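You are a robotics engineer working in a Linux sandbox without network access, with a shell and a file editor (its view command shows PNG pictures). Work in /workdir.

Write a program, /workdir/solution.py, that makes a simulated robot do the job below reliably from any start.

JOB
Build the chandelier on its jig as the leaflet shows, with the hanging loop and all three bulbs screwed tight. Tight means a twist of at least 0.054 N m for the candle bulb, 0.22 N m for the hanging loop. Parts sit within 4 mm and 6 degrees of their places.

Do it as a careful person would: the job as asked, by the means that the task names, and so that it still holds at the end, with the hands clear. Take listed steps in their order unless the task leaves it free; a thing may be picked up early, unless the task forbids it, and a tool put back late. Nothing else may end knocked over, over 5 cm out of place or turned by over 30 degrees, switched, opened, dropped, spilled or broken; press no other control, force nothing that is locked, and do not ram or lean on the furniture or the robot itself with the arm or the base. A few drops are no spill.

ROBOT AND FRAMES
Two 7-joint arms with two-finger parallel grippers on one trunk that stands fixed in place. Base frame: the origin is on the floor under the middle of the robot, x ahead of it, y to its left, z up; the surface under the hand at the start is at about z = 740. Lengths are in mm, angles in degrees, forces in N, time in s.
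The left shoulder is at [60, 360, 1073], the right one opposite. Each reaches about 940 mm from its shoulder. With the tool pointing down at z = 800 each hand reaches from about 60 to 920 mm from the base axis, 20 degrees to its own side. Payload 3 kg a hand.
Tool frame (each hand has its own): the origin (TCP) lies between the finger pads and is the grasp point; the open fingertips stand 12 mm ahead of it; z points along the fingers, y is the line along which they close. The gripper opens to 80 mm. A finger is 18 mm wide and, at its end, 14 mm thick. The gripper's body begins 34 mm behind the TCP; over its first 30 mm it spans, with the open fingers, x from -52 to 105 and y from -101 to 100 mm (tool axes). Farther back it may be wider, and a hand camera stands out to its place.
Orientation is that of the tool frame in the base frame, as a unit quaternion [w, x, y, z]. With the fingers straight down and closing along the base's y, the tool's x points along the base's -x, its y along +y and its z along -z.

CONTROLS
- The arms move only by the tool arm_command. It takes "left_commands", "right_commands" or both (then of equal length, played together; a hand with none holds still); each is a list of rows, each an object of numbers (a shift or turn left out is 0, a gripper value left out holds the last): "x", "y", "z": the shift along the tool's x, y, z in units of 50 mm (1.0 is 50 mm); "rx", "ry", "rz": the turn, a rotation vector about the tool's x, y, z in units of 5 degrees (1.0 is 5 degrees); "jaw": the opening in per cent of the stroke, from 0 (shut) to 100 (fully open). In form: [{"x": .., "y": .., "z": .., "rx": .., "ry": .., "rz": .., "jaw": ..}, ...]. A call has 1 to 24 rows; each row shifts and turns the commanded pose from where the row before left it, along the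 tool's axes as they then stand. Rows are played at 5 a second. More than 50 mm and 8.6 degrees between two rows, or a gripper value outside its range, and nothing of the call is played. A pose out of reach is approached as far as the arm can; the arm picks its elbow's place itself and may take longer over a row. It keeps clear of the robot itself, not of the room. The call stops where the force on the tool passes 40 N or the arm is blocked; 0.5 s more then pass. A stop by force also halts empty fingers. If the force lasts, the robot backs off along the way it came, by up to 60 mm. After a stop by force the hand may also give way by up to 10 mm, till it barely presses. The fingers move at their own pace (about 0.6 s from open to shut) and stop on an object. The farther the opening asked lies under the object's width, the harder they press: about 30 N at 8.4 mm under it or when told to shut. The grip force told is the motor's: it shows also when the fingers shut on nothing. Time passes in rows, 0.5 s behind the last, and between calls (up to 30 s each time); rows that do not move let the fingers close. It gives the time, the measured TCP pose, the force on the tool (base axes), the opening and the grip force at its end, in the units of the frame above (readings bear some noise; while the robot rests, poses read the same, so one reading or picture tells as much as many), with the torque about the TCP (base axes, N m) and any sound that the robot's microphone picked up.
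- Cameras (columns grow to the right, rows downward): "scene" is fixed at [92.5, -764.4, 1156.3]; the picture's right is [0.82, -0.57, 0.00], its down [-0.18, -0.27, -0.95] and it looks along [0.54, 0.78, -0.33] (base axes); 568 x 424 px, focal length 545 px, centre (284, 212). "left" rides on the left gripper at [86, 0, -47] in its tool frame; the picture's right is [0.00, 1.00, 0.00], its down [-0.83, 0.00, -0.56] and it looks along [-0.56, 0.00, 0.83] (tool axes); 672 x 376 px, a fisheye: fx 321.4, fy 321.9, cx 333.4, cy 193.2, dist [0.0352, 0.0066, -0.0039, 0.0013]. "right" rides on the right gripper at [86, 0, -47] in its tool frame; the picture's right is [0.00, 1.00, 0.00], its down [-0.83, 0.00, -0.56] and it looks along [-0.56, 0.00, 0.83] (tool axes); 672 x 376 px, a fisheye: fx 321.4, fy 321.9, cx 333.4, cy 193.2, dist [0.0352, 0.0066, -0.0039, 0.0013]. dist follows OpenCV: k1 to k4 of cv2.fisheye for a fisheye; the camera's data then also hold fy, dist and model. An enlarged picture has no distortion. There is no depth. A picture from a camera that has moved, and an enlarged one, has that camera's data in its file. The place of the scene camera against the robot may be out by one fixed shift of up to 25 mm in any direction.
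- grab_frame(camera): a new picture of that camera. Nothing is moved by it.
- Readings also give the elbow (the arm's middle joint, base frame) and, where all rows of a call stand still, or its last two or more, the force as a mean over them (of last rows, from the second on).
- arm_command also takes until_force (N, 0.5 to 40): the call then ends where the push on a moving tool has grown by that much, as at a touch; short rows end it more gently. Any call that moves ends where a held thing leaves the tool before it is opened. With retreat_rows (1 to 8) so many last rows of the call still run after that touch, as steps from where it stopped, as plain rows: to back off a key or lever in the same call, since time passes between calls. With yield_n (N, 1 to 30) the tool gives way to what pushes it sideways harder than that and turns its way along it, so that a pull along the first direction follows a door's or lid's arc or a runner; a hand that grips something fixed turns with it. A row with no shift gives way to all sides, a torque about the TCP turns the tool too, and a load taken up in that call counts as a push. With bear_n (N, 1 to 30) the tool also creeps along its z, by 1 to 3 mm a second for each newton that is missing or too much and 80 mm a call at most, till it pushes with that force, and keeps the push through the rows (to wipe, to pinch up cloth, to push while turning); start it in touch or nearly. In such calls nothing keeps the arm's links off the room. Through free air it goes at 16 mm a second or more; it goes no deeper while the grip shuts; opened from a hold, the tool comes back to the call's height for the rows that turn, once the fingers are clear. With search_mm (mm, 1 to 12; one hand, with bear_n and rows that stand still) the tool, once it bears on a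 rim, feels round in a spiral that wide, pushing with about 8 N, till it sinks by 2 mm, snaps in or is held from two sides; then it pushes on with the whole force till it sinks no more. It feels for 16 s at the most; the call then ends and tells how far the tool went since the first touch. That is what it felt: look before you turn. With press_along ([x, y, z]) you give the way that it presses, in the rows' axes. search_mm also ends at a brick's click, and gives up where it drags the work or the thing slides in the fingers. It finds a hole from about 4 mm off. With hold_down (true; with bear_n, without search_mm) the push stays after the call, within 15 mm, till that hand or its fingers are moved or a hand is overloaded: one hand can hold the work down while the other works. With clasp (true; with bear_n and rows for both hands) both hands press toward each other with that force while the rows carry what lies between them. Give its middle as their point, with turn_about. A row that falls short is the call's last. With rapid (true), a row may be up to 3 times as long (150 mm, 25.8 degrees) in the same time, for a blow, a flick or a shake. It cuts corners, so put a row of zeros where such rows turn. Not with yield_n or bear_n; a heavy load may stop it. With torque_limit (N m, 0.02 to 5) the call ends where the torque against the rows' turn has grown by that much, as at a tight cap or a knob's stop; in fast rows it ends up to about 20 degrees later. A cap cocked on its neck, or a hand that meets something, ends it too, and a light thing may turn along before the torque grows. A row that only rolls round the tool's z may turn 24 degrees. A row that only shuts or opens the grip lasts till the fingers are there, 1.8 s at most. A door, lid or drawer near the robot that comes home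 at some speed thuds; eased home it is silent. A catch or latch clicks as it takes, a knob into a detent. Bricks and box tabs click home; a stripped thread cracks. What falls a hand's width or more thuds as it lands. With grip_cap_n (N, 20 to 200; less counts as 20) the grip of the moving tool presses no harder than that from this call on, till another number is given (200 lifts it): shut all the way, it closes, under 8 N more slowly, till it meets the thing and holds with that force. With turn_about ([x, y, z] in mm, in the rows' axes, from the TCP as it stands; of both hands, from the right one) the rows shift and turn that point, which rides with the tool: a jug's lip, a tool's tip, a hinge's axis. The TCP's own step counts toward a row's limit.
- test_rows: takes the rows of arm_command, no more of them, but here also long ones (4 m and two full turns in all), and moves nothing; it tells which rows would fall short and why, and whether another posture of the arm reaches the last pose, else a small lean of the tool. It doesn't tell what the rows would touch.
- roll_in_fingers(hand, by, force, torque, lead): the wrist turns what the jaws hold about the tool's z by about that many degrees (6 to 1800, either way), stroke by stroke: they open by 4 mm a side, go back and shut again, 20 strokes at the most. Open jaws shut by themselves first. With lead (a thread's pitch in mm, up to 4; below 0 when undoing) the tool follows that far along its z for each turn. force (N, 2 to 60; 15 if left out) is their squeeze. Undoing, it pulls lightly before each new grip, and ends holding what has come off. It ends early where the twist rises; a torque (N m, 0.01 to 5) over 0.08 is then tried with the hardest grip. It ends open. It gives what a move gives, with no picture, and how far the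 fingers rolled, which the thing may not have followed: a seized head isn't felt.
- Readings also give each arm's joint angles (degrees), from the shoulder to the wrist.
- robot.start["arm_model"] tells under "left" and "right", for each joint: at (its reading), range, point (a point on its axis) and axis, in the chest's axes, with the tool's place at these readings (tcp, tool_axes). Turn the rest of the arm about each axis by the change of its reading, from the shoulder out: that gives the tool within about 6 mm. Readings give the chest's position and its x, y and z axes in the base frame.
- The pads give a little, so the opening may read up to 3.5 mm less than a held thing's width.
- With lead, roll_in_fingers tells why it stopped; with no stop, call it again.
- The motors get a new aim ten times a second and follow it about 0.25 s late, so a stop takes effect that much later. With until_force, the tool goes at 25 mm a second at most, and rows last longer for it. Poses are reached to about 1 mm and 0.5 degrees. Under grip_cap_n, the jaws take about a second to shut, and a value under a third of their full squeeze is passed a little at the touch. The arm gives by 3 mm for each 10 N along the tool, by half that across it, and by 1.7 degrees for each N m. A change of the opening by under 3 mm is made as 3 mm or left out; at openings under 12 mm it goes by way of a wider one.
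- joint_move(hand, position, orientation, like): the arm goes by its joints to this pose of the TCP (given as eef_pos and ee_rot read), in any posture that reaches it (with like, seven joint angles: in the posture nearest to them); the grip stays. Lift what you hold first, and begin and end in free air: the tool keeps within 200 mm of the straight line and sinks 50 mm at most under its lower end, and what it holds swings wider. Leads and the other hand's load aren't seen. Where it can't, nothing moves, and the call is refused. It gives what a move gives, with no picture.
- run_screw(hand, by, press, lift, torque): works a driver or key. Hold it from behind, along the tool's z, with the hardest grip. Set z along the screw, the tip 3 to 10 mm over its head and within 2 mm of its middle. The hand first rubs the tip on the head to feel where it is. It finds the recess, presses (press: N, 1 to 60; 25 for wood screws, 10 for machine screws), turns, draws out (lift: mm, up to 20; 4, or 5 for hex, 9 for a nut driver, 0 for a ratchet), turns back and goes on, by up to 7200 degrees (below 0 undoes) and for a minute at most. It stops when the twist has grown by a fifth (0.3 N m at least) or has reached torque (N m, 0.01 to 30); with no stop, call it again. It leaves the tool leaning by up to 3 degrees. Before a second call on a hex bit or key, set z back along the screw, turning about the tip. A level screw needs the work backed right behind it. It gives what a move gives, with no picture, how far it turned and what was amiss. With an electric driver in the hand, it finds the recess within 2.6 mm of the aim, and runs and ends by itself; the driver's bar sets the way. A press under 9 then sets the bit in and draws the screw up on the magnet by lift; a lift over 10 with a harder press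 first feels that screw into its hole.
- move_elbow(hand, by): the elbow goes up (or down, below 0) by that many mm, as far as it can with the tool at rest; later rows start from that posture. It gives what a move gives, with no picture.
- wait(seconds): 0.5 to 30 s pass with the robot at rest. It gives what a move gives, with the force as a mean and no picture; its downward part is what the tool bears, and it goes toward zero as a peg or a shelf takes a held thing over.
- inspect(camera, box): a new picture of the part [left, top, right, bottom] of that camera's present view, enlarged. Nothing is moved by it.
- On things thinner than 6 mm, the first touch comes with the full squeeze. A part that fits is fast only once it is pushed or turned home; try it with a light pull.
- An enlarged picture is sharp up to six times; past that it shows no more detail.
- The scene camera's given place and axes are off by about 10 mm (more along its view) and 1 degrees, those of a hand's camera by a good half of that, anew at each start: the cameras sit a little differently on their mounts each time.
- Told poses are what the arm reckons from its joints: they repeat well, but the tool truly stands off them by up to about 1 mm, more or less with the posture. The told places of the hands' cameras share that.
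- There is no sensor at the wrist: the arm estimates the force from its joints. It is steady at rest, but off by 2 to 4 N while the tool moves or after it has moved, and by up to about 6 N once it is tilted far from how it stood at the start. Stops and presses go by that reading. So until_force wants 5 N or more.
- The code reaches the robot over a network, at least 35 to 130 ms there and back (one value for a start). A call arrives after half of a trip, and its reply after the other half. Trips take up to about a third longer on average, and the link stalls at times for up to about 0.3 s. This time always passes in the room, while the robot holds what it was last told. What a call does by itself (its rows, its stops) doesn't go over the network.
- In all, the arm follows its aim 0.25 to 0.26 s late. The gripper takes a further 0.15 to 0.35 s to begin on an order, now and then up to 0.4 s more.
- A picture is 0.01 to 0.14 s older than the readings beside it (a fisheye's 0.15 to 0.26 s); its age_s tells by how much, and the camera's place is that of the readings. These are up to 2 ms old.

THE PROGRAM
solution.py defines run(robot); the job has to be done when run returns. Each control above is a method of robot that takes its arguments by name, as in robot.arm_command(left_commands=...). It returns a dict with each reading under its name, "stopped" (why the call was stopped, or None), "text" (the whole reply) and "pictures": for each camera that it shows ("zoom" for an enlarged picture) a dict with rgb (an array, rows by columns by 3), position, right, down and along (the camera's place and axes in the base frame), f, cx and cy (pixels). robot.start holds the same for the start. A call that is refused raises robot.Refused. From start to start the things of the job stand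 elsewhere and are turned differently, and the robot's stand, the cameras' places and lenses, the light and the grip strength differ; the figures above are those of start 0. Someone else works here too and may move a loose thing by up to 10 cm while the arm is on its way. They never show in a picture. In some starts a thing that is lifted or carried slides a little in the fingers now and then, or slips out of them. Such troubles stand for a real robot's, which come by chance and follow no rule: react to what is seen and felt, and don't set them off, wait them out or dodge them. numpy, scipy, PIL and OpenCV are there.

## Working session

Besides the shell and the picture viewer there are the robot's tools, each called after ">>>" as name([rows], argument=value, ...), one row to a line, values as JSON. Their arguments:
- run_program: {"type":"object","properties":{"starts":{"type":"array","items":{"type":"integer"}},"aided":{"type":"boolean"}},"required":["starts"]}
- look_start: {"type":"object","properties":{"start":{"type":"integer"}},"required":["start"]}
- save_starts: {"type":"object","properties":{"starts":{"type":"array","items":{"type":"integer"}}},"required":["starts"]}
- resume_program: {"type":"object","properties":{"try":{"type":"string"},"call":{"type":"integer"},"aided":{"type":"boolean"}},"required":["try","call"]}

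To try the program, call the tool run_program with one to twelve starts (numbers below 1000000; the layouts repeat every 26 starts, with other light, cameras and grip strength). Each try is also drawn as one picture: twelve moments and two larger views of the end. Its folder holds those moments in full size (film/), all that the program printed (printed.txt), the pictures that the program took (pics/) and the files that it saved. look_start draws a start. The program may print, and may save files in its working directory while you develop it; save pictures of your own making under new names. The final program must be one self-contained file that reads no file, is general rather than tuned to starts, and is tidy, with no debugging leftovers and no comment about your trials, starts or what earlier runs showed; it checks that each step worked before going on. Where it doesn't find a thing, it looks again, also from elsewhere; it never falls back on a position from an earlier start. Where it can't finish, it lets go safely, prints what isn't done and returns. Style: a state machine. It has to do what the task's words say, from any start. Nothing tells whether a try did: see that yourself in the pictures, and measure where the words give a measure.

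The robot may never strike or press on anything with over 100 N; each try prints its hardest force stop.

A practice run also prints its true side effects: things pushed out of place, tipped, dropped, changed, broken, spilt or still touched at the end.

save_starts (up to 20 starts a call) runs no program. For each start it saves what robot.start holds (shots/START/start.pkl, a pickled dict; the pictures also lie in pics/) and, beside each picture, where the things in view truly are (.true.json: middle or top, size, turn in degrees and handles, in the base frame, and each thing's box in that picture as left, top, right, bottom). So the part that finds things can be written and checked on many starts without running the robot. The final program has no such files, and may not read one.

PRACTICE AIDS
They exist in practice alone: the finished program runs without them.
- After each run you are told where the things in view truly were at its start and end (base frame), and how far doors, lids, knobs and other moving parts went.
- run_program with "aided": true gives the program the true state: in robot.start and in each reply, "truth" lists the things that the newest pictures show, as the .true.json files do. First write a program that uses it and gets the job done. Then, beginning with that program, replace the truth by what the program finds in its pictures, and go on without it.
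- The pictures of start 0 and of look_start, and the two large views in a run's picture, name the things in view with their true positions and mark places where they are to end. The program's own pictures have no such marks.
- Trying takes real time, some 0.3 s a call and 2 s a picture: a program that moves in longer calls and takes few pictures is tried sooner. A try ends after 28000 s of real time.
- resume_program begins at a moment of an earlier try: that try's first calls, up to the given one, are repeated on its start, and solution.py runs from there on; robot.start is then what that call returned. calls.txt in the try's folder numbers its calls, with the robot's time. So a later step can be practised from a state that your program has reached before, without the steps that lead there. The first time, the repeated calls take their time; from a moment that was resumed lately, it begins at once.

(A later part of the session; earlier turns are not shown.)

```bash
cd /workdir; ls; wc -l src/*.py; ls tmp | head -80; cat build.py
```

```text
build.py
pics
runs
shots
solution.py
src
start0
tmp
   133 src/a_geometry.py
   224 src/b_shapes.py
   259 src/c_vision.py
   199 src/d_arm.py
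   112 src/e_room.py
   170 src/f_workshop.py
   144 src/g_calibration.py
   178 src/g_survey.py
   294 src/h_planning.py
   246 src/i_handling.py
   152 src/j_screwing.py
   199 src/k_machine.py
  2310 total
a.png
a.txt
a0.png
a15.png
b.png
b.txt
base.py
c.png
cal0.pkl
cal1.py
cal2.py
cal3.py
cal4.pkl
cal4.py
cal5.py
cl.py
dev.py
e1.py
fk.py
full.py
g1.py
g2.py
g3.py
grid.py
ik1.py
jigs.pkl
lib.py
m.png
m.py
mon.txt
mont.py
o1.txt
o2.txt
opt.py
p1.py
p2.py
pe.py
ph.py
pq.py
prof
ps.py
s0.bak
scenes.png
show.py
stats.py
stock0.pkl
stock1.pkl
stock10.pkl
stock11.pkl
stock12.pkl
stock13.pkl
stock14.pkl
stock15.pkl
stock16.pkl
stock17.pkl
stock2.pkl
stock20.pkl
stock21.pkl
stock22.pkl
stock3.pkl
stock4.pkl
stock5.pkl
stock6.pkl
stock7.pkl
stock8.pkl
stock9.pkl
sub.py
sv.py
t1.py
t10.py
t11.py
t12.py
t2.py
t3.py
t4.py
t5.py
t6.py
t7.py
t8.py
t9.py
import sys,glob
parts=[open(f).read().rstrip('\n')+'\n' for f in sorted(glob.glob('/workdir/src/*.py'))]
parts+=[open('/workdir/tmp/'+f).read() for f in sys.argv[1:]]
src='\n\n'.join(parts)
compile(src,'solution.py','exec')
open('/workdir/solution.py','w').write(src)
print(len(src.split('\n')),'lines')
```

```bash
cd /workdir; cat src/a_geometry.py src/b_shapes.py src/d_arm.py
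```

```text
"""Builds the three-light chandelier on its jig, in the order of the leaflet.

Lengths are in mm, angles in degrees, forces in N. Parts are found and measured with the hand
cameras, by fitting the outlines of their known shapes to the pictures.
"""
import math
from collections import Counter, namedtuple
from enum import Enum, auto
from functools import lru_cache
from itertools import product

import cv2
import numpy as np
from scipy import ndimage
from scipy.optimize import least_squares
from scipy.spatial import cKDTree
from scipy.spatial.transform import Rotation

UP = np.array([0.0, 0.0, 1.0])
HANDS = ("left", "right")


class StepFailed(Exception):
    """A step did not work; it may be tried again."""


class CannotFinish(Exception):
    """The job cannot go on."""


# ---------------------------------------------------------------------------------------------
# Geometry
# ---------------------------------------------------------------------------------------------

def vec(*values):
    return np.array(values, float)


def unit(v):
    v = np.asarray(v, float)
    return v / np.maximum(np.linalg.norm(v, axis=-1, keepdims=True), 1e-9)


def across(v, axis):
    """The direction of what is left of v at right angles to the unit vector `axis`."""
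    return unit(v - (v * axis).sum(-1, keepdims=True) * axis)


def turn(rotvec):
    return Rotation.from_rotvec(rotvec, degrees=True).as_matrix()


def turn_of(matrix):
    return Rotation.from_matrix(matrix).as_rotvec(degrees=True)


def rot_x(angle):
    return turn([angle, 0, 0])


def rot_y(angle):
    return turn([0, angle, 0])


def rot_z(angle):
    return turn([0, 0, angle])


def heading(angle):
    return vec(math.cos(math.radians(angle)), math.sin(math.radians(angle)), 0)


def bearing(v):
    return math.degrees(math.atan2(v[1], v[0]))


def wrap(angle, period=360.0):
    return (angle + period / 2) % period - period / 2


def angle_between(a, b):
    return math.degrees(math.acos(np.clip(unit(a) @ unit(b), -1, 1)))


def aligning(a, b):
    """The least turn that takes direction a to direction b."""
    return turn(unit(np.cross(a, b)) * angle_between(a, b))


def flat_distance(a, b):
    return math.hypot(a[0] - b[0], a[1] - b[1])


class Pose:
    """A place and an orientation; `a * b` chains two poses, `a(points)` maps points."""

    def __init__(self, p=(0, 0, 0), R=None):
        self.p = np.array(p, float)
        self.R = np.eye(3) if R is None else np.array(R, float)

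    def __mul__(self, other):
        return Pose(self(other.p), self.R @ other.R)

    def __call__(self, points):
        return np.asarray(points, float) @ self.R.T + self.p

    def inverse(self):
        return Pose(-self.R.T @ self.p, self.R.T)

    def shifted(self, by):
        return Pose(self.p + by, self.R)

    def turned(self, R, about):
        return Pose(about + R @ (self.p - about), R @ self.R)

    def toward(self, other, share):
        return Pose(self.p + share * (other.p - self.p),
                    turn(share * turn_of(other.R @ self.R.T)) @ self.R)

    @property
    def axis(self):
        return self.R[:, 2]


def small_pose(six):
    return Pose(six[:3], turn(six[3:]))


def tool_rotation(azimuth, tilt=0.0):
    """Fingers down, the camera's side toward `azimuth` and raised by `tilt`."""
    return rot_z(azimuth) @ np.diag([1.0, -1.0, -1.0]) @ rot_y(tilt)


# ---------------------------------------------------------------------------------------------
# Shapes
# ---------------------------------------------------------------------------------------------

def dotted(a, b, spacing):
    count = max(1, round(np.linalg.norm(b - a) / spacing))
    points = a + np.outer((np.arange(count) + 0.5) / count, b - a)
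    return points, np.tile(unit(b - a), (count, 1))


def rim(polygon, spacing):
    """Points all round a polygon, its corners among them."""
    return np.concatenate([np.linspace(a, b, math.ceil(np.linalg.norm(b - a) / spacing), False)
                           for a, b in zip(polygon, np.roll(polygon, -1, 0))])


def circle(count):
    around = np.linspace(0, 2 * np.pi, count, False)
    return np.c_[np.cos(around), np.sin(around), 0 * around]


class Lathe:
    """A solid of revolution about z; its (radius, z) profile runs counter-clockwise."""
    CELL = 0.2

    def __init__(self, profile, creases=(), pose=None):
        self.profile = np.array(profile, float)
        self.creases = creases
        self.pose = pose or Pose()
        self.low = self.profile[:, 1].min() - 1
        cells = (self.profile - [0, self.low]) / self.CELL
        mask = np.zeros(cells.max(0).astype(int)[::-1] + 8, np.uint8)
        cv2.fillPoly(mask, [np.round(cells).astype(np.int32)], 1)
        self.mask = cv2.erode(mask, np.ones((5, 5), np.uint8)) > 0
        step = np.roll(self.profile, -1, 0) - self.profile
        self.normals = unit(np.c_[step[:, 1], -step[:, 0]])

    def contains(self, points):
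        row = ((points[..., 2] - self.low) / self.CELL + 0.5).astype(int)
        col = (np.hypot(points[..., 0], points[..., 1]) / self.CELL + 0.5).astype(int)
        rows, cols = self.mask.shape
        return self.mask[np.clip(row, 0, rows - 1), np.clip(col, 0, cols - 1)]

    def surface(self, spacing):
        return np.concatenate([r * circle(math.ceil(2 * np.pi * r / spacing) + 1) + UP * z
                               for r, z in rim(self.profile, spacing)])

    def outline(self, eye, spacing):
        """Points and tangents of the limbs and creases that face `eye`."""
        found = []
        reach, toward = math.hypot(eye[0], eye[1]), math.atan2(eye[1], eye[0])
        for i, (r, z) in enumerate(self.profile):
            r_next, z_next = self.profile[(i + 1) % len(self.profile)]
            nr, nz = self.normals[i]
            if abs(nr) * reach > 1e-6 and r + r_next > 0:
                cosine = (nr * r - nz * (eye[2] - z)) / (nr * reach)
                for side in (-1, 1) if abs(cosine) < 1 else ():
                    out = heading(math.degrees(toward + side * math.acos(cosine)))
                    found.append(dotted(out * r + UP * z, out * r_next + UP * z_next, spacing))
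            if r > 0:
                out = circle(max(8, int(2 * np.pi * r / spacing)))
                before, after = (n[0] * (out @ eye - r) + n[1] * (eye[2] - z) > 0
                                 for n in (self.normals[i - 1], self.normals[i]))
                out = out[before | after if i in self.creases else before ^ after]
                found.append((out * r + UP * z, np.cross(UP, out)))
        return found


class Prism:
    """A convex, counter-clockwise polygon drawn out along z."""

    def __init__(self, polygon, low, high, pose=None):
        self.polygon = np.array(polygon, float)
        self.low, self.high = low, high
        self.pose = pose or Pose()
        step = np.roll(self.polygon, -1, 0) - self.polygon
        self.normals = unit(np.c_[step[:, 1], -step[:, 0]])
        self.offsets = (self.normals * self.polygon).sum(1)

    def contains(self, points):
        within = (points[..., :2] @ self.normals.T < self.offsets - 0.4).all(-1)
        return within & (points[..., 2] > self.low + 0.4) & (points[..., 2] < self.high - 0.4)

    def surface(self, spacing):
        edge = rim(self.polygon, spacing)
        lines = [np.arange(low, high, spacing) for low, high in zip(edge.min(0), edge.max(0))]
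        face = np.stack(np.meshgrid(*lines), -1).reshape(-1, 2)
        face = face[(face @ self.normals.T < self.offsets - 1).all(1)]
        levels = np.linspace(self.low, self.high, math.ceil((self.high - self.low) / spacing) + 1)
        layers = [(edge, z) for z in levels] + [(face, self.low), (face, self.high)]
        return np.concatenate([np.c_[flat, np.full(len(flat), z)] for flat, z in layers])

    def outline(self, eye, spacing):
        found = []
        facing = self.normals @ eye[:2] > self.offsets
        for i, a in enumerate(self.polygon):
            b = self.polygon[(i + 1) % len(self.polygon)]
            if facing[i] != facing[i - 1]:
                found.append(dotted(vec(*a, self.low), vec(*a, self.high), spacing))
            for z, seen in ((self.low, eye[2] < self.low), (self.high, eye[2] > self.high)):
                if seen != facing[i]:
                    found.append(dotted(vec(*a, z), vec(*b, z), spacing))
        return found


class Shape:
    """Solids joined into one part. `bare` solids only hide things and give no edges."""

    def __init__(self, *solids, bare=(), clear=False):
        self.solids, self.bare, self.clear = solids, bare, clear
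        self.surfaces = {}
        points = self.surface(8)
        self.middle = (points.min(0) + points.max(0)) / 2
        self.radius = np.linalg.norm(points - self.middle, axis=1).max()

    def surface(self, spacing):
        if spacing not in self.surfaces:
            self.surfaces[spacing] = np.concatenate([solid.pose(solid.surface(spacing))
                                                     for solid in (*self.solids, *self.bare)])
        return self.surfaces[spacing]

    def hides(self, points):
        hidden = np.zeros(points.shape[:-1], bool)
        for solid in (*self.solids, *self.bare):
            hidden |= solid.contains(solid.pose.inverse()(points))
        return hidden

    def outline(self, eye, spacing):
        points, tangents = [], []
        for solid in self.solids:
            for p, t in solid.outline(solid.pose.inverse()(eye), spacing):
                points.append(solid.pose(p))
                tangents.append(t @ solid.pose.R.T)
        return np.concatenate(points), np.concatenate(tangents)


def tube(inner, outer, height, creases=(3,)):
    return Lathe([(inner, 0), (outer, 0), (outer, height), (inner, height)], creases)


def rod(a, b, radius):
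    a, b = np.array(a, float), np.array(b, float)
    length = np.linalg.norm(b - a)
    return Lathe([(0, 0), (radius, 0), (radius, length), (0, length)],
                 pose=Pose(a, aligning(UP, b - a)))


def block(x, y, z, pose=None):
    return Prism([(x[0], y[0]), (x[1], y[0]), (x[1], y[1]), (x[0], y[1])], *z, pose)


def torus(radius, thickness, pose):
    return Lathe(thickness * circle(12)[:, :2] + [radius, 0], pose=pose)


ALONG_X = Pose(R=[[0, 0, 1], [1, 0, 0], [0, 1, 0]])


def fingers(width):
    """The two fingers in the tool's frame."""
    edge = width / 2
    sections = ([(0, -9), (14, -9), (14, 10), (0, 10)],
                [(18, -27), (26, -27), (14, -9), (8, -9)],
                [(12, -45), (26, -45), (26, -27), (12, -27)])
    solids = []
    for section in sections:
        solids.append(Prism([(edge + y, z) for y, z in section], -10.5, 10.5, ALONG_X))
        solids.append(Prism([(-edge - y, z) for y, z in section[::-1]], -10.5, 10.5, ALONG_X))
    return Shape(*solids)


GRIPPER = Shape(
    Prism([(-34, -21), (-34, 21), (-50, 30), (-112, 33), (-112, -33), (-50, -30)], -103, 103,
          Pose(R=[[0, 1, 0], [0, 0, 1], [1, 0, 0]])),
    block((-53, -30), (-19, 19), (-83, -41)),
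    block((71, 109), (-15, 15), (-86, -43)),
    block((28, 80), (-13, 13), (-102, -68)),
    rod((0, 0, -250), (0, 0, -110), 47))

# The forearm's frame lies in the wrist; y points to the robot's middle and z away from the elbow.
FOREARM_LINK = Shape(
    rod((0, -60, 0), (0, 133, 0), 54),
    Prism([(-60, 0), (-60, -280), (70, -280), (120, -160), (133, 0)], -54, 54, ALONG_X))

# The frames of jig and hub lie on the table under the stem; that of any other part in its foot.
HUB_FOOT, NEST_TOP, HUB_TOP, STEM_TOP, POCKET_RADIUS = 30.0, 41.0, 58.0, 213.0, 24.0
ARM_SPAN, POST_TOP, POST_SEAT = 100.0, 110.0, 55.0

PLATE, NEST = block((-65, 65), (-75, 75), (0, 11)), rod((0, 0, 0), (0, 0, NEST_TOP), 50)
NEST_BLOCKS = [block((41.2, 49), (-15.3, 15.3), (HUB_FOOT, NEST_TOP), Pose(R=rot_z(60 * i)))
               for i in range(6)]
HEXAGON = Prism([46.19 * heading(30 + 60 * i)[:2] for i in range(6)], HUB_FOOT, HUB_TOP)
STEM = Lathe([(0, HUB_TOP), (5, HUB_TOP), (5, STEM_TOP - 17), (4.8, STEM_TOP - 16),
              (4.8, STEM_TOP - 0.8), (4, STEM_TOP), (0, STEM_TOP)])
POST = Lathe([(0, 42), (4, 42), (13, 50), (13, POST_SEAT), (8.9, POST_SEAT), (8.9, 95.7),
              (8.9, 108), (7.9, POST_TOP), (6.7, POST_TOP), (6.7, 98), (0, 98)], (5, 8))
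PEG = block((-ARM_SPAN - 7, -ARM_SPAN + 7), (-7, 7), (15, 48))
ARM_BENDS = ([(0, 44), (0, 20)], [(-16, 5), (-38, 5)], [(-51, 14), (-65, 34)], [(-76, 41), (-93, 41)])

SHAPES = {
    "jig": Shape(PLATE, *NEST_BLOCKS, bare=(rod((0, 0, 0), (0, 0, HUB_FOOT + 1), 52),)),
    "jig with hub": Shape(PLATE, HEXAGON, STEM, bare=(NEST,)),
    "hub in jig": Shape(HEXAGON, STEM, bare=(NEST,)),
    "hub": Shape(HEXAGON, STEM),
    "rack": Shape(block((-117, -83), (-97, 97), (0, 38)), block((-38, -18), (-97, 97), (0, 8))),
    "strip": Shape(block((-20, 20), (-95, 95), (0, 15))),
    "leaflet": Shape(Prism([(0, -210), (2, -210), (2, 210), (0, 210)], 4, 305, Pose(R=rot_y(29.5)))),
    "arm": Shape(POST, PEG, *(rod((a[0], 0, a[1]), (b[0], 0, b[1]), 4.2) for a, b in ARM_BENDS)),
    "cover": Shape(Lathe([(5.5, 0), (41, 0), (41, 1.7), (35, 8.4), (24, 13.9), (12, 16.4), (12, 30),
                          (5.5, 30)], (6, 7))),
    "column": Shape(tube(5.5, 11, 75)),
    "collar": Shape(Lathe([(6.5, 0), (10, 0), (15, 3), (18, 8), (18, 16), (15, 21), (10, 24),
                           (6.5, 24)], (7,))),
    "loop": Shape(Lathe([(6.6, 0), (13, 0), (13, 14.2), (11, 18.2), (0, 18.2), (0, 13), (5.3, 13),
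                         (5.3, 1.3)], (0, 1, 7)), torus(14, 3, Pose((0, 0, 33.4), rot_y(90)))),
    "cup": Shape(Lathe([(9.4, 0), (29, 0), (30, 1), (30, 13.8), (29.8, 13.8), (27.8, 3.4),
                        (9.4, 3.4)], (3, 6))),
    "sleeve": Shape(Lathe([(9.3, 0), (12.5, 0), (12.5, 51), (10.3, 51), (9.3, 50)], (2, 4))),
    "bulb": Shape(Lathe([(0, 0), (3, 0), (5.3, 2), (5.3, 14), (6.6, 14), (9.3, 20), (14, 29),
                         (16, 36.5), (16, 47), (13.3, 56), (7.5, 62), (2, 64), (0, 64)], (1,))),
    "shade": Shape(Lathe([(0, 0), (27, 0), (27, 110), (0, 110)]), clear=True),
}


# ---------------------------------------------------------------------------------------------
# Arms
# ---------------------------------------------------------------------------------------------

UPPER_ARM, FOREARM, WRIST_OFFSET, HAND_LENGTH = 326.6, 392.8, 88.0, 207.0
FULL_SPAN, STROKE = 712.0, 80.0
ROLL_RANGE = (-203.0, 113.0)
CAMERA = Pose((86, 0, -47), rot_y(-34.15) @ rot_z(90))
PIXELS_PER_MM = 5.0

Posture = namedtuple("Posture", "wrist elbow axes span bend roll")


def stack(poses):
    return np.array([pose.p for pose in poses]), np.array([pose.R for pose in poses])


@lru_cache(maxsize=None)
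def hand_surface(width):
    """Points on the gripper, in the tool's frame."""
    return np.concatenate([GRIPPER.surface(11), fingers(width).surface(5) + 2 * UP])


class Arm:
    """One arm with its gripper and its camera. Both arms share the latest readings."""

    def __init__(self, robot, name, readings):
        self.robot, self.name, self.readings = robot, name, readings
        self.side = 1 if name == "left" else -1
        chest = Pose(readings["chest position"], np.array(readings["chest axes"]).T)
        self.model = readings["arm_model"][name]
        self.shoulder = chest(self.model["point"][0])
        self.fisheye = readings["pictures"][name]
        self.mount, self.bias = Pose(), np.zeros(3)
        self.aim = self.pose
        self.load = self.grip = self.held_width = None
        self.parked = self.calibrated = False
        self.lane = (-np.inf, np.inf)
        self.trying, self.failures = None, []

    def read(self, what):
        return np.array(self.readings[f"{self.name}_{what}"], float)

    @property
    def pose(self):
        w, x, y, z = self.read("ee_rot")
        return Pose(self.read("eef_pos") - self.bias, Rotation.from_quat([x, y, z, w]).as_matrix())

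    @property
    def width(self):
        return float(self.read("grip_width"))

    def take(self, part):
        self.load, self.grip, self.held_width = part, self.pose.inverse() * part.pose, self.width

    def holds(self):
        return self.width > max(self.held_width - 8, 0.5 * self.held_width)

    def surface(self):
        """Points on the gripper and on what it holds, in the tool's frame."""
        held = [self.grip(self.load.shape.surface(6))] if self.load else []
        return np.concatenate([hand_surface(round(self.width)), *held])

    def posture(self, places, rotations):
        """How the arm stands, elbow up, for arrays of tool places and orientations."""
        along = rotations[:, :, 2]
        flange = places - HAND_LENGTH * along
        back = inward = across(self.shoulder - flange, along)
        for _ in range(5):
            wrist = flange + WRIST_OFFSET * back
            span = np.linalg.norm(wrist - self.shoulder, axis=1, keepdims=True)
            out = (wrist - self.shoulder) / span
            upward = across(UP, out)
            foot = (UPPER_ARM ** 2 - FOREARM ** 2 + span ** 2) / (2 * span)
            rise = np.sqrt(np.maximum(UPPER_ARM ** 2 - foot ** 2, 0))
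            elbow = self.shoulder + foot * out + rise * upward
            line = unit(wrist - elbow)
            forearm = 0.978 * line - 0.21 * across(upward, line)
            steep = np.clip(8 * ((forearm * along).sum(1, keepdims=True) - 0.92), 0, None)
            back = across(steep * inward - forearm, along)
        bend = np.degrees(np.arctan2(-(forearm * back).sum(1), (forearm * along).sum(1)))
        x, y = ((back * rotations[:, :, i]).sum(1) for i in (0, 1))
        roll = wrap(self.side * np.degrees(np.arctan2(y, x)) + 45) - 45
        hinge = self.side * np.cross(back, along)
        axes = np.stack([np.cross(hinge, forearm), hinge, forearm], 1)
        return Posture(wrist, elbow, axes, span[:, 0], bend, roll)

    def strain(self, poses):
        """For each tool pose a cost that grows toward the joints' limits; infinite past them."""
        posture = self.posture(*stack(poses))
        slack = np.min([(FULL_SPAN - posture.span) / 25, (posture.span - 230) / 60,
                        (posture.bend + 15) / 20, (165 - posture.bend) / 20,
                        (posture.roll - ROLL_RANGE[0]) / 15, (ROLL_RANGE[1] - posture.roll) / 15], 0)
        return np.where(slack < 0, np.inf, 3 * np.exp(-np.abs(slack)) + posture.span / 1000)

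    def misgivings(self, poses):
        """For each tool pose a cost for being like those at which a step has failed."""
        places, rotations = stack(poses)
        return sum(6.0 * ((np.linalg.norm(places - failed.p, axis=1) < 25)
                          & ((rotations * failed.R).sum((1, 2)) > 2.8)) for failed in self.failures)

    def call(self, control, **arguments):
        reply = getattr(self.robot, control)(**arguments)
        self.readings.update({key: value for key, value in reply.items() if key != "pictures"})
        return reply

    def rows(self, start, waypoints, shift=45.0, swing=8.0):
        rows = []
        for goal in waypoints:
            size = max(np.linalg.norm(goal.p - start.p) / shift,
                       np.linalg.norm(turn_of(goal.R @ start.R.T)) / swing)
            count = max(1, math.ceil(size))
            steps = [start.toward(goal, i / count) for i in range(count + 1)]
            for before, after in zip(steps, steps[1:]):
                step = before.inverse() * after
                values = (*step.p / 50, *turn_of(step.R) / 5)
                rows.append(dict(zip(("x", "y", "z", "rx", "ry", "rz"), map(float, values))))
            start = goal
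        return rows

    def play(self, rows, **options):
        """Plays rows; returns why they were stopped, if they were."""
        for first in range(0, len(rows), 24):
            commands = {f"{self.name}_commands": rows[first:first + 24]}
            stopped = self.call("arm_command", **commands, **options)["stopped"]
            if stopped:
                return stopped
        return None

    def reaches(self, waypoints):
        rows = self.rows(self.aim, waypoints, 1000.0, 40.0)
        if len(rows) > 24:
            rows = self.rows(self.aim, waypoints[::-math.ceil(len(rows) / 20)][::-1], 1000.0, 60.0)
        reply = self.robot.test_rows(**{f"{self.name}_commands": rows})
        return "fall short" not in reply["text"]

    def feel(self, *waypoints, shift=45.0, swing=8.0, **options):
        """Moves through the waypoints; returns why the move was stopped, if it was."""
        stopped = self.play(self.rows(self.aim, waypoints, shift, swing), **options)
        strayed = np.linalg.norm(self.pose.p - waypoints[-1].p) > 3
        twisted = np.linalg.norm(turn_of(self.pose.R @ waypoints[-1].R.T)) > 2
        self.aim = self.pose if stopped or strayed or twisted else waypoints[-1]
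        return stopped

    def move(self, *waypoints, **options):
        stopped = self.feel(*waypoints, **options)
        if stopped or np.linalg.norm(self.pose.p - waypoints[-1].p) > 6:
            raise StepFailed(f"the {self.name} arm did not get through: {stopped or 'out of reach'}")

    def tool_at(self, angles):
        """The tool's pose in the chest's frame, for these joint angles."""
        model, pose = self.model, Pose()
        for angle, at, point, axis in zip(angles, model["at"], model["point"], model["axis"]):
            pose = pose * Pose().turned(turn(vec(*axis) * (angle - at)), vec(*point))
        return pose * Pose(model["tcp"], np.transpose(model["tool_axes"]))

    def raise_elbow(self, slack):
        """Rows let the elbow drift sideways; this takes it back up while the tool stays put."""
        angles = self.read("joint angles")
        if abs(angles[2]) < slack:
            return
        here = self.tool_at(angles).inverse()
        place = {"position": list(self.read("eef_pos")), "orientation": list(self.read("ee_rot"))}

        def gaps(trial, swivel):
            error = here * self.tool_at(trial)
            return np.r_[error.p, 5 * turn_of(error.R), trial[2] - swivel]

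        for swivel in np.linspace(angles[2], 0, math.ceil(abs(angles[2]) / 20) + 1)[1:]:
            angles = least_squares(gaps, angles, args=(swivel,)).x
            self.call("joint_move", hand=self.name, like=list(angles), **place)
        self.aim = self.pose

    def settle(self, seconds=0.5):
        self.call("wait", seconds=seconds)

    def jaw(self, width, **options):
        self.play([{"jaw": float(np.clip(100 * width / STROKE, 0, 100))}], **options)

    def view(self, data):
        return View(data, self.mount, self.pose, self.width, self.bias)

    def frame(self):
        return self.view(self.call("grab_frame", camera=self.name)["pictures"][self.name])

    def zoom(self, points, margin):
        """An enlarged picture of these points and of `margin` mm around them."""
        lens = Lens(self.fisheye, self.pose * CAMERA * self.mount)
        uv = lens.project(points)
        distance = np.linalg.norm(np.mean(points, 0) - lens.pose.p)
        border = margin * lens.f / distance
        middle = (uv.min(0) + uv.max(0)) / 2
        half = np.maximum((uv.max(0) - uv.min(0)) / 2 + border, 30)
        low, high = np.maximum(middle - half, 0), np.minimum(middle + half, lens.size)
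        if (high - low).min() < 20:
            raise StepFailed("the place is out of the camera's sight")
        box = [int(value) for value in (*low, *high)]
        data = self.call("inspect", camera=self.name, box=box)["pictures"]["zoom"]
        return self.view(shrunk(data, min(1.0, PIXELS_PER_MM * distance / data["f"])))
```

```bash
cd /workdir; cat src/c_vision.py src/e_room.py src/f_workshop.py
```

```text
# ---------------------------------------------------------------------------------------------
# Pictures and outline fitting
# ---------------------------------------------------------------------------------------------

def sample(image, uv):
    """The picture's values at any array of (column, row) places."""
    flat = uv.reshape(-1, 2).astype(np.float32)
    padded = np.concatenate([flat, np.zeros((-len(flat) % 1024, 2), np.float32)])
    values = cv2.remap(image, padded.reshape(-1, 1024, 2), None, cv2.INTER_LINEAR,
                       borderMode=cv2.BORDER_REPLICATE)
    return values.reshape(-1, *image.shape[2:])[:len(flat)].reshape(uv.shape[:-1] + image.shape[2:])


# Each material's test on the logarithms of brightness, yellowness and redness.
MATERIALS = {
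    "black": lambda bright, yellow, red: (bright < -0.8) & (yellow < 0.3),
    "brass": lambda bright, yellow, red: yellow > 0.36,
    "wood": lambda bright, yellow, red: (yellow > 0.14) & (red > 0.05),
    "cream": lambda bright, yellow, red: (abs(yellow - 0.13) < 0.095) & (red < 0.1) & (bright > -1),
    "white": lambda bright, yellow, red: bright > 0.05,
}


def shrunk(data, scale):
    """A picture and its camera's data at a smaller scale."""
    rgb = cv2.resize(data["rgb"], None, fx=scale, fy=scale, interpolation=cv2.INTER_AREA)
    cx, cy = ((data[key] + 0.5) * scale - 0.5 for key in ("cx", "cy"))
    return dict(data, rgb=rgb, f=data["f"] * scale, cx=cx, cy=cy)


class Lens:
    """A pinhole or fisheye camera at a pose."""

    def __init__(self, data, pose):
        self.data, self.pose = data, pose
        self.f = data["f"]
        self.size = vec(data["rgb"].shape[1], data["rgb"].shape[0])

    def project(self, points):
        local = self.pose.inverse()(points)
        off = np.maximum(np.hypot(local[..., 0], local[..., 1]), 1e-9)
        if self.data.get("model") == "fisheye":
            angle = np.arctan2(off, local[..., 2])
            scale = angle * np.polyval([*self.data["dist"][::-1], 1], angle ** 2) / off
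        else:
            scale = 1 / np.maximum(local[..., 2], 1e-3)
        focal = vec(self.f, self.data.get("fy", self.f))
        return local[..., :2] * scale[..., None] * focal + vec(self.data["cx"], self.data["cy"])

    def shows(self, uv, margin=3):
        return ((uv > margin) & (uv < self.size - 1 - margin)).all(-1)


class View(Lens):
    """A hand camera's picture, with the camera's corrected pose and the tool's pose."""

    def __init__(self, data, mount, tool, width, bias):
        axes = np.array([data["right"], data["down"], data["along"]]).T
        self.told = Pose(data["position"] - bias, Rotation.from_matrix(axes).as_matrix())
        super().__init__(data, self.told * mount)
        self.rgb, self.tool, self.fingers = data["rgb"], tool, fingers(width)
        self.masks = {}

    @lru_cache(maxsize=16)
    def gradients(self, blur):
        """Slopes of brightness and of two colour differences, in units of a clear edge."""
        red, green, blue = np.sqrt(self.rgb.astype(np.float32) + 6).transpose(2, 0, 1)
        layers = np.dstack([(red + green + blue) / 3, 1.5 * (red + green - 2 * blue),
                            1.5 * (red - green)])
        layers = cv2.GaussianBlur(layers, (0, 0), blur)
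        slopes = np.stack([cv2.Sobel(layers, cv2.CV_32F, *order, scale=1 / 8)
                           for order in ((1, 0), (0, 1))])
        noise = np.median(np.abs(slopes[:, ::4, ::4]), axis=(0, 1, 2))
        slopes /= 6 * noise + 0.03 / blur
        return slopes

    def shows_material(self, material, uv):
        """Whether a material's colour, judged against the table's, is seen near these places."""
        if material not in self.masks:
            small = cv2.resize(self.rgb, None, fx=0.25, fy=0.25, interpolation=cv2.INTER_AREA)
            small = cv2.morphologyEx(cv2.blur(small, (3, 3)), cv2.MORPH_CLOSE, np.ones((15, 15)))
            table = cv2.resize(cv2.medianBlur(small, 25), self.rgb.shape[1::-1])
            ratio = (cv2.GaussianBlur(self.rgb, (0, 0), 1.5) + 6.0) / (table + 6.0)
            red, green, blue = np.log(ratio).transpose(2, 0, 1)
            mask = MATERIALS[material](green, green - blue, red - green).astype(np.uint8)
            self.masks[material] = cv2.dilate(cv2.erode(mask, np.ones((3, 3))), np.ones((13, 13)))
        return sample(self.masks[material], uv) > 0

    def edge_strength(self, uv, normals, blur):
        """How clearly an edge with these normals passes through these places (0 upward)."""
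        across, down = (sample(slope, uv) for slope in self.gradients(blur))
        nx, ny = normals[..., :1], normals[..., 1:]
        over = np.linalg.norm(across * nx + down * ny, axis=-1)
        along = np.linalg.norm(across * ny - down * nx, axis=-1)
        return np.maximum(over - 1.5 * np.maximum(along - 0.4, 0), 0)


SIGHT_STEPS = np.r_[0:12:0.6, 12:60:1.2, 60:250:4.0]
FINGER_STEPS = np.arange(70, 135, 2.0)
Fit = namedtuple("Fit", "pose score")


def picture_normals(view, pose, points, tangents):
    ends = view.project(pose([points, points + 0.1 * tangents]))
    return unit(ends[1] - ends[0])[:, ::-1] * (1, -1)


def visible_outline(shape, pose, view, others=(), spacing=1.0):
    """Outline points that the view shows, in the shape's frame, and their picture normals."""
    points, tangents = shape.outline(pose.inverse()(view.pose.p), spacing)
    world = pose(points)
    uv = view.project(world)
    keep = view.shows(uv, 6)
    toward = unit(view.pose.p - world)
    sight = world[:, None] + toward[:, None] * SIGHT_STEPS[:, None]
    for other, at in ((shape, pose), *others):
        offset = at(other.middle) - world
        along = np.clip((offset * toward).sum(1, keepdims=True), 0, None)
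        near = keep & (np.linalg.norm(offset - along * toward, axis=1) < other.radius)
        if not other.clear and near.any():
            keep[near] = ~other.hides(at.inverse()(sight[near])).any(1)
    near_hand = view.pose.p - toward[:, None] * FINGER_STEPS[:, None]
    nearer = FINGER_STEPS < np.linalg.norm(world - view.pose.p, axis=1)[:, None] + 2
    keep &= ~(view.fingers.hides(view.tool.inverse()(near_hand)) & nearer).any(1)
    return points[keep], picture_normals(view, pose, points[keep], tangents[keep])


def best_shift(view, uv, normals, reach):
    """The shift in the picture, up to `reach` pixels, that lays the outline on most edges."""
    step = 1.5 if reach < 14 else 3.0 if reach < 60 else 4.5
    line = np.arange(-math.ceil(reach / step), math.ceil(reach / step) + 1) * step
    shifts = np.stack(np.meshgrid(line, line), -1).reshape(-1, 2)
    shifts = shifts[np.hypot(*shifts.T) <= reach + step]
    some = slice(None, None, max(1, len(uv) // 130))
    strength = view.edge_strength(uv[some] + shifts[:, None], normals[some], step * 0.7)
    score = (strength / (strength + 1.5)).mean(1)
    return shifts[np.argmax(score * (1 - 0.15 * (np.hypot(*shifts.T) / reach) ** 2))]


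def nearest_edges(view, uv, normals, reach):
    """For each outline point the distance along its normal to the best edge, and its weight."""
    blur = 1.2 if reach < 6 else 2.1
    offsets = np.arange(-reach, reach + 0.1, 0.5)
    places = uv[:, None] + normals[:, None] * offsets[:, None]
    strength = view.edge_strength(places, normals[:, None], blur)
    peak = (strength[:, 1:-1] >= strength[:, :-2]) & (strength[:, 1:-1] > strength[:, 2:])
    merit = peak * strength[:, 1:-1] / (strength[:, 1:-1] + 1.5)
    best = np.argmax(merit * np.exp(-0.7 * (offsets[1:-1] / reach) ** 2), axis=1)
    rows = np.arange(len(uv))
    left, middle, right = (strength[rows, best + i] for i in range(3))
    between = 0.25 * (left - right) / np.minimum(left - 2 * middle + right, -1e-6)
    weight = peak[rows, best] * middle ** 2 / (middle ** 2 + 1.0)
    return offsets[best + 1] + np.clip(between, -0.5, 0.5), weight


def fit_shape(shape, views, guess, spread, frame=None, others=(), search=0.0):
    """Moves `guess` until the shape's outline lies on the edges in the views.

    `spread` holds the expected errors: shifts along and turns about the axes of `frame`.
    `search` is how far off (mm) the guess may be in the first view. The score is the share of
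    the outline that found an edge.
    """
    frame = frame or Pose(guess.p)
    spread = np.maximum(np.array(spread, float), 1e-3)
    local = frame.inverse() * guess
    change = np.zeros(6)

    def pose_at(six):
        return frame * small_pose(six) * local

    def slopes(view, points):
        uv = view.project(pose_at(change)(points))
        return uv, np.stack([(view.project(pose_at(change + 0.01 * e)(points)) - uv) / 0.01
                             for e in np.eye(6)], -1)

    def solve(rows, targets, weights):
        normal = rows.T @ (rows * weights[:, None]) + np.diag(spread ** -2.0)
        return np.linalg.solve(normal, rows.T @ (targets * weights) - change / spread ** 2)

    def outlines():
        seen = []
        for view in views:
            pixel = np.linalg.norm(view.pose.p - guess.p) / view.f
            points, normals = visible_outline(shape, pose_at(change), view, others,
                                              max(0.7, 2.5 * pixel))
            if len(points) >= 12:
                seen.append((view, points, normals, pixel))
        return seen

    if search:
        for view, points, normals, pixel in outlines()[:1]:
            uv, slope = slopes(view, points)
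            shift = best_shift(view, uv, normals, search / pixel)
            change += solve(slope.mean(0), shift, np.ones(2))
    score = 0.0
    for round_, reach in enumerate((9, 7, 5, 4, 3, 3, 2.5)):
        if round_ in (0, 2, 5):
            seen = outlines()
        if not seen:
            return Fit(guess, 0.0)
        rows, gaps, weights = [], [], []
        for view, points, normals, pixel in seen:
            uv, slope = slopes(view, points)
            gap, weight = nearest_edges(view, uv, normals, reach if pixel < 0.6 else 2 + reach / 5)
            rows.append(np.einsum("nij,ni->nj", slope, normals))
            gaps.append(gap)
            weights.append(weight)
        rows, gaps, weights = (np.concatenate(x) for x in (rows, gaps, weights))
        step = np.zeros(6)
        for _ in range(4):
            agree = 1 / (1 + ((gaps - rows @ step) / (0.35 * reach)) ** 2)
            step = solve(rows, gaps, 0.1 * weights * agree ** 2)
        change += step
        score = float(np.mean(weights * np.exp(-0.5 * ((gaps - rows @ step) / 1.3) ** 2)))
    return Fit(pose_at(change), score)


def nearest_views(views, point, count):
    """The views that show the point from nearest by; those with it near their edge come later."""
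    def remoteness(view):
        return np.linalg.norm(view.pose.p - point) + 120 * (not view.shows(view.project(point), 25))

    return sorted((view for view in views if view.shows(view.project(point), -25)),
                  key=remoteness)[:count]


@lru_cache(maxsize=2000)
def rough_outline(shape, direction, spacing):
    """The outline points and tangents that are seen from about this direction."""
    eye = shape.middle + 400 * unit(direction)
    points, tangents = shape.outline(eye, spacing)
    sight = points[:, None] + unit(eye - points)[:, None] * SIGHT_STEPS[:, None]
    keep = ~shape.hides(sight).any(1)
    return points[keep], tangents[keep]


def scan(shape, rests, places, views, step):
    """For each way of resting and each place, the share of the outline that lies on edges."""
    scores = np.zeros((len(rests), len(places)))
    tiles = np.unique(places[:, :2] // 80, axis=0, return_inverse=True)[1].ravel()
    for tile in np.unique(tiles):
        here = places[tiles == tile]
        middle = here.mean(0)
        nearest = nearest_views(views, middle, 6)
        for i, rest in enumerate(rests):
            found, sought, pose = 0.0, 20.0, rest.shifted(middle)
            for view in nearest:
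                eye = pose.inverse()(view.pose.p) - shape.middle
                points, tangents = rough_outline(shape, tuple(np.round(8 * unit(eye))), 1.5 * step)
                uv = view.project(rest(points) + here[:, None])
                blur = 0.6 * max(2, round(step * view.f / np.linalg.norm(view.pose.p - middle)))
                strength = view.edge_strength(uv, picture_normals(view, pose, points, tangents), blur)
                shown = view.shows(uv, 6)
                found += (shown * strength / (strength + 1.5)).sum(1)
                sought += shown.sum(1)
                if view is not nearest[0] and (found + 5 < 0.18 * sought).all():
                    break
            scores[i, tiles == tile] = found / sought
    return scores
# ---------------------------------------------------------------------------------------------
# Keeping clear of things
# ---------------------------------------------------------------------------------------------

TIGHT = 40.0


class Thing:
    """Something on the table or in a hand, with its shape and its last known pose."""

    def __init__(self, kind, pose, shape=None):
        self.kind, self.pose = kind, pose
        self.shape = shape or SHAPES[kind]

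    def surface(self, spacing):
        return self.pose(self.shape.surface(spacing))


class Relief:
    """The height of what stands over each spot of the table, widened by several margins."""
    CELL, CORNER, SIZE = 2.0, vec(0, -1000), (650, 1000)
    MARGINS, COSTS = (2.5, 5, 9, 14, 22), (np.inf, TIGHT, 5, 1.5, 0.5, 0)
    LINK = FOREARM_LINK.surface(14)[~FOREARM_LINK.hides(FOREARM_LINK.surface(14))]

    def __init__(self, table, clouds):
        self.table = table
        self.height = np.zeros(self.SIZE, np.float32)
        for cloud in clouds:
            np.maximum.at(self.height.ravel(), self.cells(cloud), cloud[:, 2])
        self.widened = {}

    def cells(self, points):
        index = [((points[..., i] - self.CORNER[i]) / self.CELL + 0.5).astype(int) for i in (0, 1)]
        return np.ravel_multi_index(index, self.SIZE, mode="clip")

    def widen(self, margin):
        if margin not in self.widened:
            line = np.arange(-int(margin / self.CELL), int(margin / self.CELL) + 1) * self.CELL
            disc = (np.hypot(*np.meshgrid(line, line)) <= margin + 0.5).astype(np.uint8)
            self.widened[margin] = cv2.dilate(self.height, disc).ravel() + 0.6 * margin
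        return self.widened[margin]

    def over(self, points, margin):
        return self.widen(margin)[self.cells(points)]

    def swept(self, arm, poses, surface):
        """The hand's points and those of wrist and forearm, for each of the tool poses."""
        places, rotations = stack(poses)
        posture = arm.posture(places, rotations)
        hand = surface @ rotations.transpose(0, 2, 1) + places[:, None]
        return np.concatenate([hand, self.LINK @ posture.axes + posture.wrist[:, None]], 1)

    def crowding(self, arm, poses, surface):
        """For each tool pose a cost that grows near things. Straight up from it is free, too."""
        costs = arm.strain(poses)
        able = np.flatnonzero(np.isfinite(costs))
        if len(able):
            points = self.swept(arm, [poses[i] for i in able], surface)
            cells, heights = self.cells(points), points[..., 2].astype(np.float32)
            free = sum((self.widen(margin)[cells] < heights).all(1) for margin in self.MARGINS)
            costs[able] += np.array(self.COSTS)[free]
            gap = np.clip(0.15 * (np.linalg.norm(surface, axis=1) - 50), 0.5, None)
            grounded = (heights[:, :len(surface)] < self.table + gap).any(1)
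            astray = ((points[..., 1] < arm.lane[0]) | (points[..., 1] > arm.lane[1])).any(1)
            costs[able[grounded | astray]] = np.inf
        return costs + arm.misgivings(poses)

    def lifts(self, arm, poses, surface, margin):
        """How far each tool pose has to rise to pass over everything."""
        points = self.swept(arm, poses, surface)
        ground = np.maximum(self.over(points, margin), self.table + margin)
        return (ground - points[..., 2]).max(1)


def lean_and_azimuth(arm, pose, roll=None):
    """Splits a tool orientation; the azimuth is the one that the wrist's last joint can take."""
    lean = aligning(-UP, pose.axis)
    azimuth = bearing((lean.T @ pose.R)[:, 0])
    roll = arm.posture(*stack([pose])).roll[0] if roll is None else roll
    near = 180 + wrap(bearing(arm.shoulder - pose.p) - 180) + arm.side * roll
    return vec(*turn_of(lean), near + wrap(azimuth - near))


def upper_hull(values):
    """The lowest line over the values that rises once and then falls."""
    return np.minimum(np.maximum.accumulate(values), np.maximum.accumulate(values[::-1])[::-1])


def routes(arm, goal, relief):
    """Ways that rise, pass over all things and end straight above the goal; best first."""
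    start, surface = arm.aim, arm.surface()
    first = np.r_[start.p, lean_and_azimuth(arm, start, arm.read("joint angles")[6])]
    last = np.r_[goal.p, lean_and_azimuth(arm, goal)]

    def drawn_in(state, by):
        inward = heading(bearing(arm.shoulder - state[:3]))
        return state + np.r_[by * inward, 0, 0, 0, 0]

    for margin in (22, 14, 9):
        for pull in (0, 60, 140, -100):
            stations = [first, drawn_in(first, pull), drawn_in(last, pull), last]
            states = [first]
            for a, b in zip(stations, stations[1:]):
                count = math.ceil(max(np.linalg.norm((b - a)[:2]) / 14, np.linalg.norm((b - a)[3:]) / 4))
                states += list(np.linspace(a, b, count + 1)[1:])
            poses = [Pose(s[:3], turn(s[3:6]) @ tool_rotation(s[6])) for s in states + [last]]
            lifts = np.maximum(relief.lifts(arm, poses, surface, margin), 0)
            heights = upper_hull(np.array([pose.p[2] for pose in poses]) + lifts)
            heights = ndimage.maximum_filter1d(heights, 3)
            poses = [Pose((*pose.p[:2], z), pose.R) for pose, z in zip(poses, heights)]
            if np.isfinite(arm.strain(poses[1:])).all():
                yield [poses[0], *poses[:-1:2], poses[-1], poses[-1]]
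# ---------------------------------------------------------------------------------------------
# The workshop: what is known of the table, and safe travel over it
# ---------------------------------------------------------------------------------------------

TABLE = 740.0
UNSEEN_HEIGHT, TALLEST_PART = 275.0, 112.0
PARKING_OFFSET = 470.0
FIXTURES = ("jig", "rack", "strip", "leaflet")


class Seat:
    """A part's place in the chandelier.

    `offset` is the part's pose on its host, `depth` how far it slides on to get there, and
    `thread` how far it is screwed on from there. `home` is the seat's place as long as
    nothing has shifted within its play.
    """

    def __init__(self, kind, host, offset, depth, thread=0.0):
        self.kind, self.host, self.offset = kind, host, offset
        self.depth, self.thread = depth, thread
        self.part, self.done = None, False
        self.home = self.base.pose(offset.p)

    @property
    def base(self):
        return self.host.thing if isinstance(self.host, Seat) else self.host

    @property
    def goal(self):
        goal = self.base.pose * self.offset
        return Pose((*goal.p[:2], self.home[2]), goal.R)

    @property
    def thing(self):
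        """The part that sits here, or a likeness of the one to come."""
        return self.part or Thing(self.kind, self.goal)

    def upright(self, pose):
        """The pose, set straight along the seat's axis."""
        return Pose(pose.p, aligning(pose.axis, self.goal.axis) @ pose.R)

    def bears(self, pose):
        """Whether a part in this pose is all the way down."""
        x, y, z = self.goal.inverse()(pose.p)
        return math.hypot(x, y) < 6 and abs(z + self.thread) < 3.2


def leaflet_steps(jig):
    """All seats in the order of the leaflet; of three alike, the farthest comes first."""
    def on_top(kind, host, height, top, thread=0.0):
        return Seat(kind, host, Pose(UP * (height + thread)), top - height - thread, thread)

    hub = Seat("hub", jig, Pose(), NEST_TOP - HUB_FOOT)
    arms = [Seat("arm", hub, Pose((POCKET_RADIUS + ARM_SPAN) * heading(yaw) + 22.5 * UP, rot_z(yaw)), 20)
            for yaw in (0, 120, 240)]
    arms.sort(key=lambda seat: -seat.goal.p[0])
    stem = [on_top(kind, hub, height, STEM_TOP)
            for kind, height in (("cover", 72), ("column", 102), ("collar", 177))]
    loop = on_top("loop", hub, 200, STEM_TOP, 9.3)
    cups = [on_top("cup", arm, POST_SEAT, POST_TOP) for arm in arms]
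    sleeves = [on_top("sleeve", arm, POST_SEAT + 4, POST_TOP) for arm in arms]
    bulbs = [on_top("bulb", arm, 99, POST_TOP, 8) for arm in arms]
    shades = [on_top("shade", cup, 3.5, 109) for cup in cups]
    return [hub, *arms, *stem, loop, *cups, *sleeves, *bulbs, *shades]


class Workshop:
    def __init__(self, robot):
        readings = dict(robot.start)
        self.arms = [Arm(robot, name, readings) for name in HANDS]
        self.things, self.seats = [], []
        self.jig = self.area = None
        self.floor = TABLE + UNSEEN_HEIGHT

    def set_jig(self, pose):
        self.jig = Thing("jig", pose)
        self.things = [self.jig, Thing("hub", pose)]

    def lay_out(self):
        """Sets what follows from the survey: the seats, the table's extent and the arms' lanes."""
        self.seats = leaflet_steps(self.jig)
        self.seats[0].part, self.seats[0].done = self.of_kind("hub")[0], True
        self.floor = TABLE + TALLEST_PART
        places = np.array([thing.pose.p[:2] for thing in self.things])
        self.area = np.c_[places.min(0) + 25, places.max(0) - 25]
        left, right = self.arms
        wall = max(left.shoulder[1] + 120, *(part.pose.p[1] + 140 for part in self.loose()))
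        left.lane = (self.parking(right).p[1] + 125, wall)
        right.lane = (-np.inf, self.parking(left).p[1] - 125)

    def other(self, arm):
        return self.arms[1 - self.arms.index(arm)]

    def next_seat(self):
        return next((seat for seat in self.seats if not seat.done), None)

    def unseat(self, part):
        for seat in self.seats:
            if seat.part is part:
                seat.part, seat.done = None, False

    def of_kind(self, kind):
        return [thing for thing in self.things if thing.kind == kind]

    def standing(self, *without):
        held = [arm.load for arm in self.arms]
        return [thing for thing in self.things if thing not in without and thing not in held]

    def loose(self):
        seated = [seat.part for seat in self.seats]
        return [thing for thing in self.standing(*seated) if thing.kind not in FIXTURES]

    def movable(self):
        """The loose parts, and the hub as long as it bears nothing."""
        seated = [seat.part for seat in self.seats if seat.part]
        return self.loose() + (seated if len(seated) == 1 else [])

    def around(self, thing):
        """The shapes and poses of the things that may hide this one."""
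        held = [(arm.load.shape, arm.pose * arm.grip) for arm in self.arms
                if arm.load and arm.load is not thing]
        return held + [(other.shape, other.pose) for other in self.standing(thing)]

    def is_bare(self, places):
        """Whether no known thing takes up the table at these places."""
        clouds = [thing.surface(2.5) for thing in self.standing()]
        low = [cloud if thing.kind == "leaflet" else cloud[cloud[:, 2] < TABLE + 20]
               for thing, cloud in zip(self.standing(), clouds)]
        return Relief(TABLE, low).over(places, 2.5) < TABLE

    def relief(self, *extra):
        return Relief(self.floor, [*(thing.surface(2.5) for thing in self.standing()), *extra])

    def headroom(self, arm, pose):
        """How far the hand has to stay above this pose to be well clear of all things."""
        return max(0.0, self.relief().lifts(arm, [pose], arm.surface(), 22)[0])

    def parking(self, arm):
        aside = self.jig.pose.p[1] + PARKING_OFFSET * arm.side if self.jig else 300 * arm.side
        return Pose((400, aside, TABLE + 340), tool_rotation(180))

    def park(self, arm):
        if not arm.parked:
            self.fly(arm, self.parking(arm))
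            arm.parked = True

    def set_opening(self, arm, width):
        """Lifts the empty hand clear of all things, and sets its fingers there."""
        self.park(self.other(arm))
        if headroom := self.headroom(arm, arm.aim):
            arm.move(arm.aim.shifted(UP * headroom))
        arm.jaw(width)

    def travel(self, arm, goal):
        """Takes the hand over all things to the goal, with the other hand out of the way."""
        self.park(self.other(arm))
        self.fly(arm, goal)

    def fly(self, arm, goal):
        arm.parked = False
        other = self.other(arm)
        for way in routes(arm, goal, self.relief(other.pose(other.surface()))):
            if arm.reaches([*way, goal]):
                for leg in np.array_split(way, math.ceil(len(way) / 14)):
                    arm.move(*leg)
                    arm.raise_elbow(4 if leg[-1] is way[-1] else 20)
                near = goal.shifted(UP * min(70, way[-1].p[2] - goal.p[2]))
                return arm.move(near, *(near.toward(goal, share) for share in (0.4, 0.7, 0.9, 1, 1)))
        raise StepFailed(f"no way for the {arm.name} arm")
```

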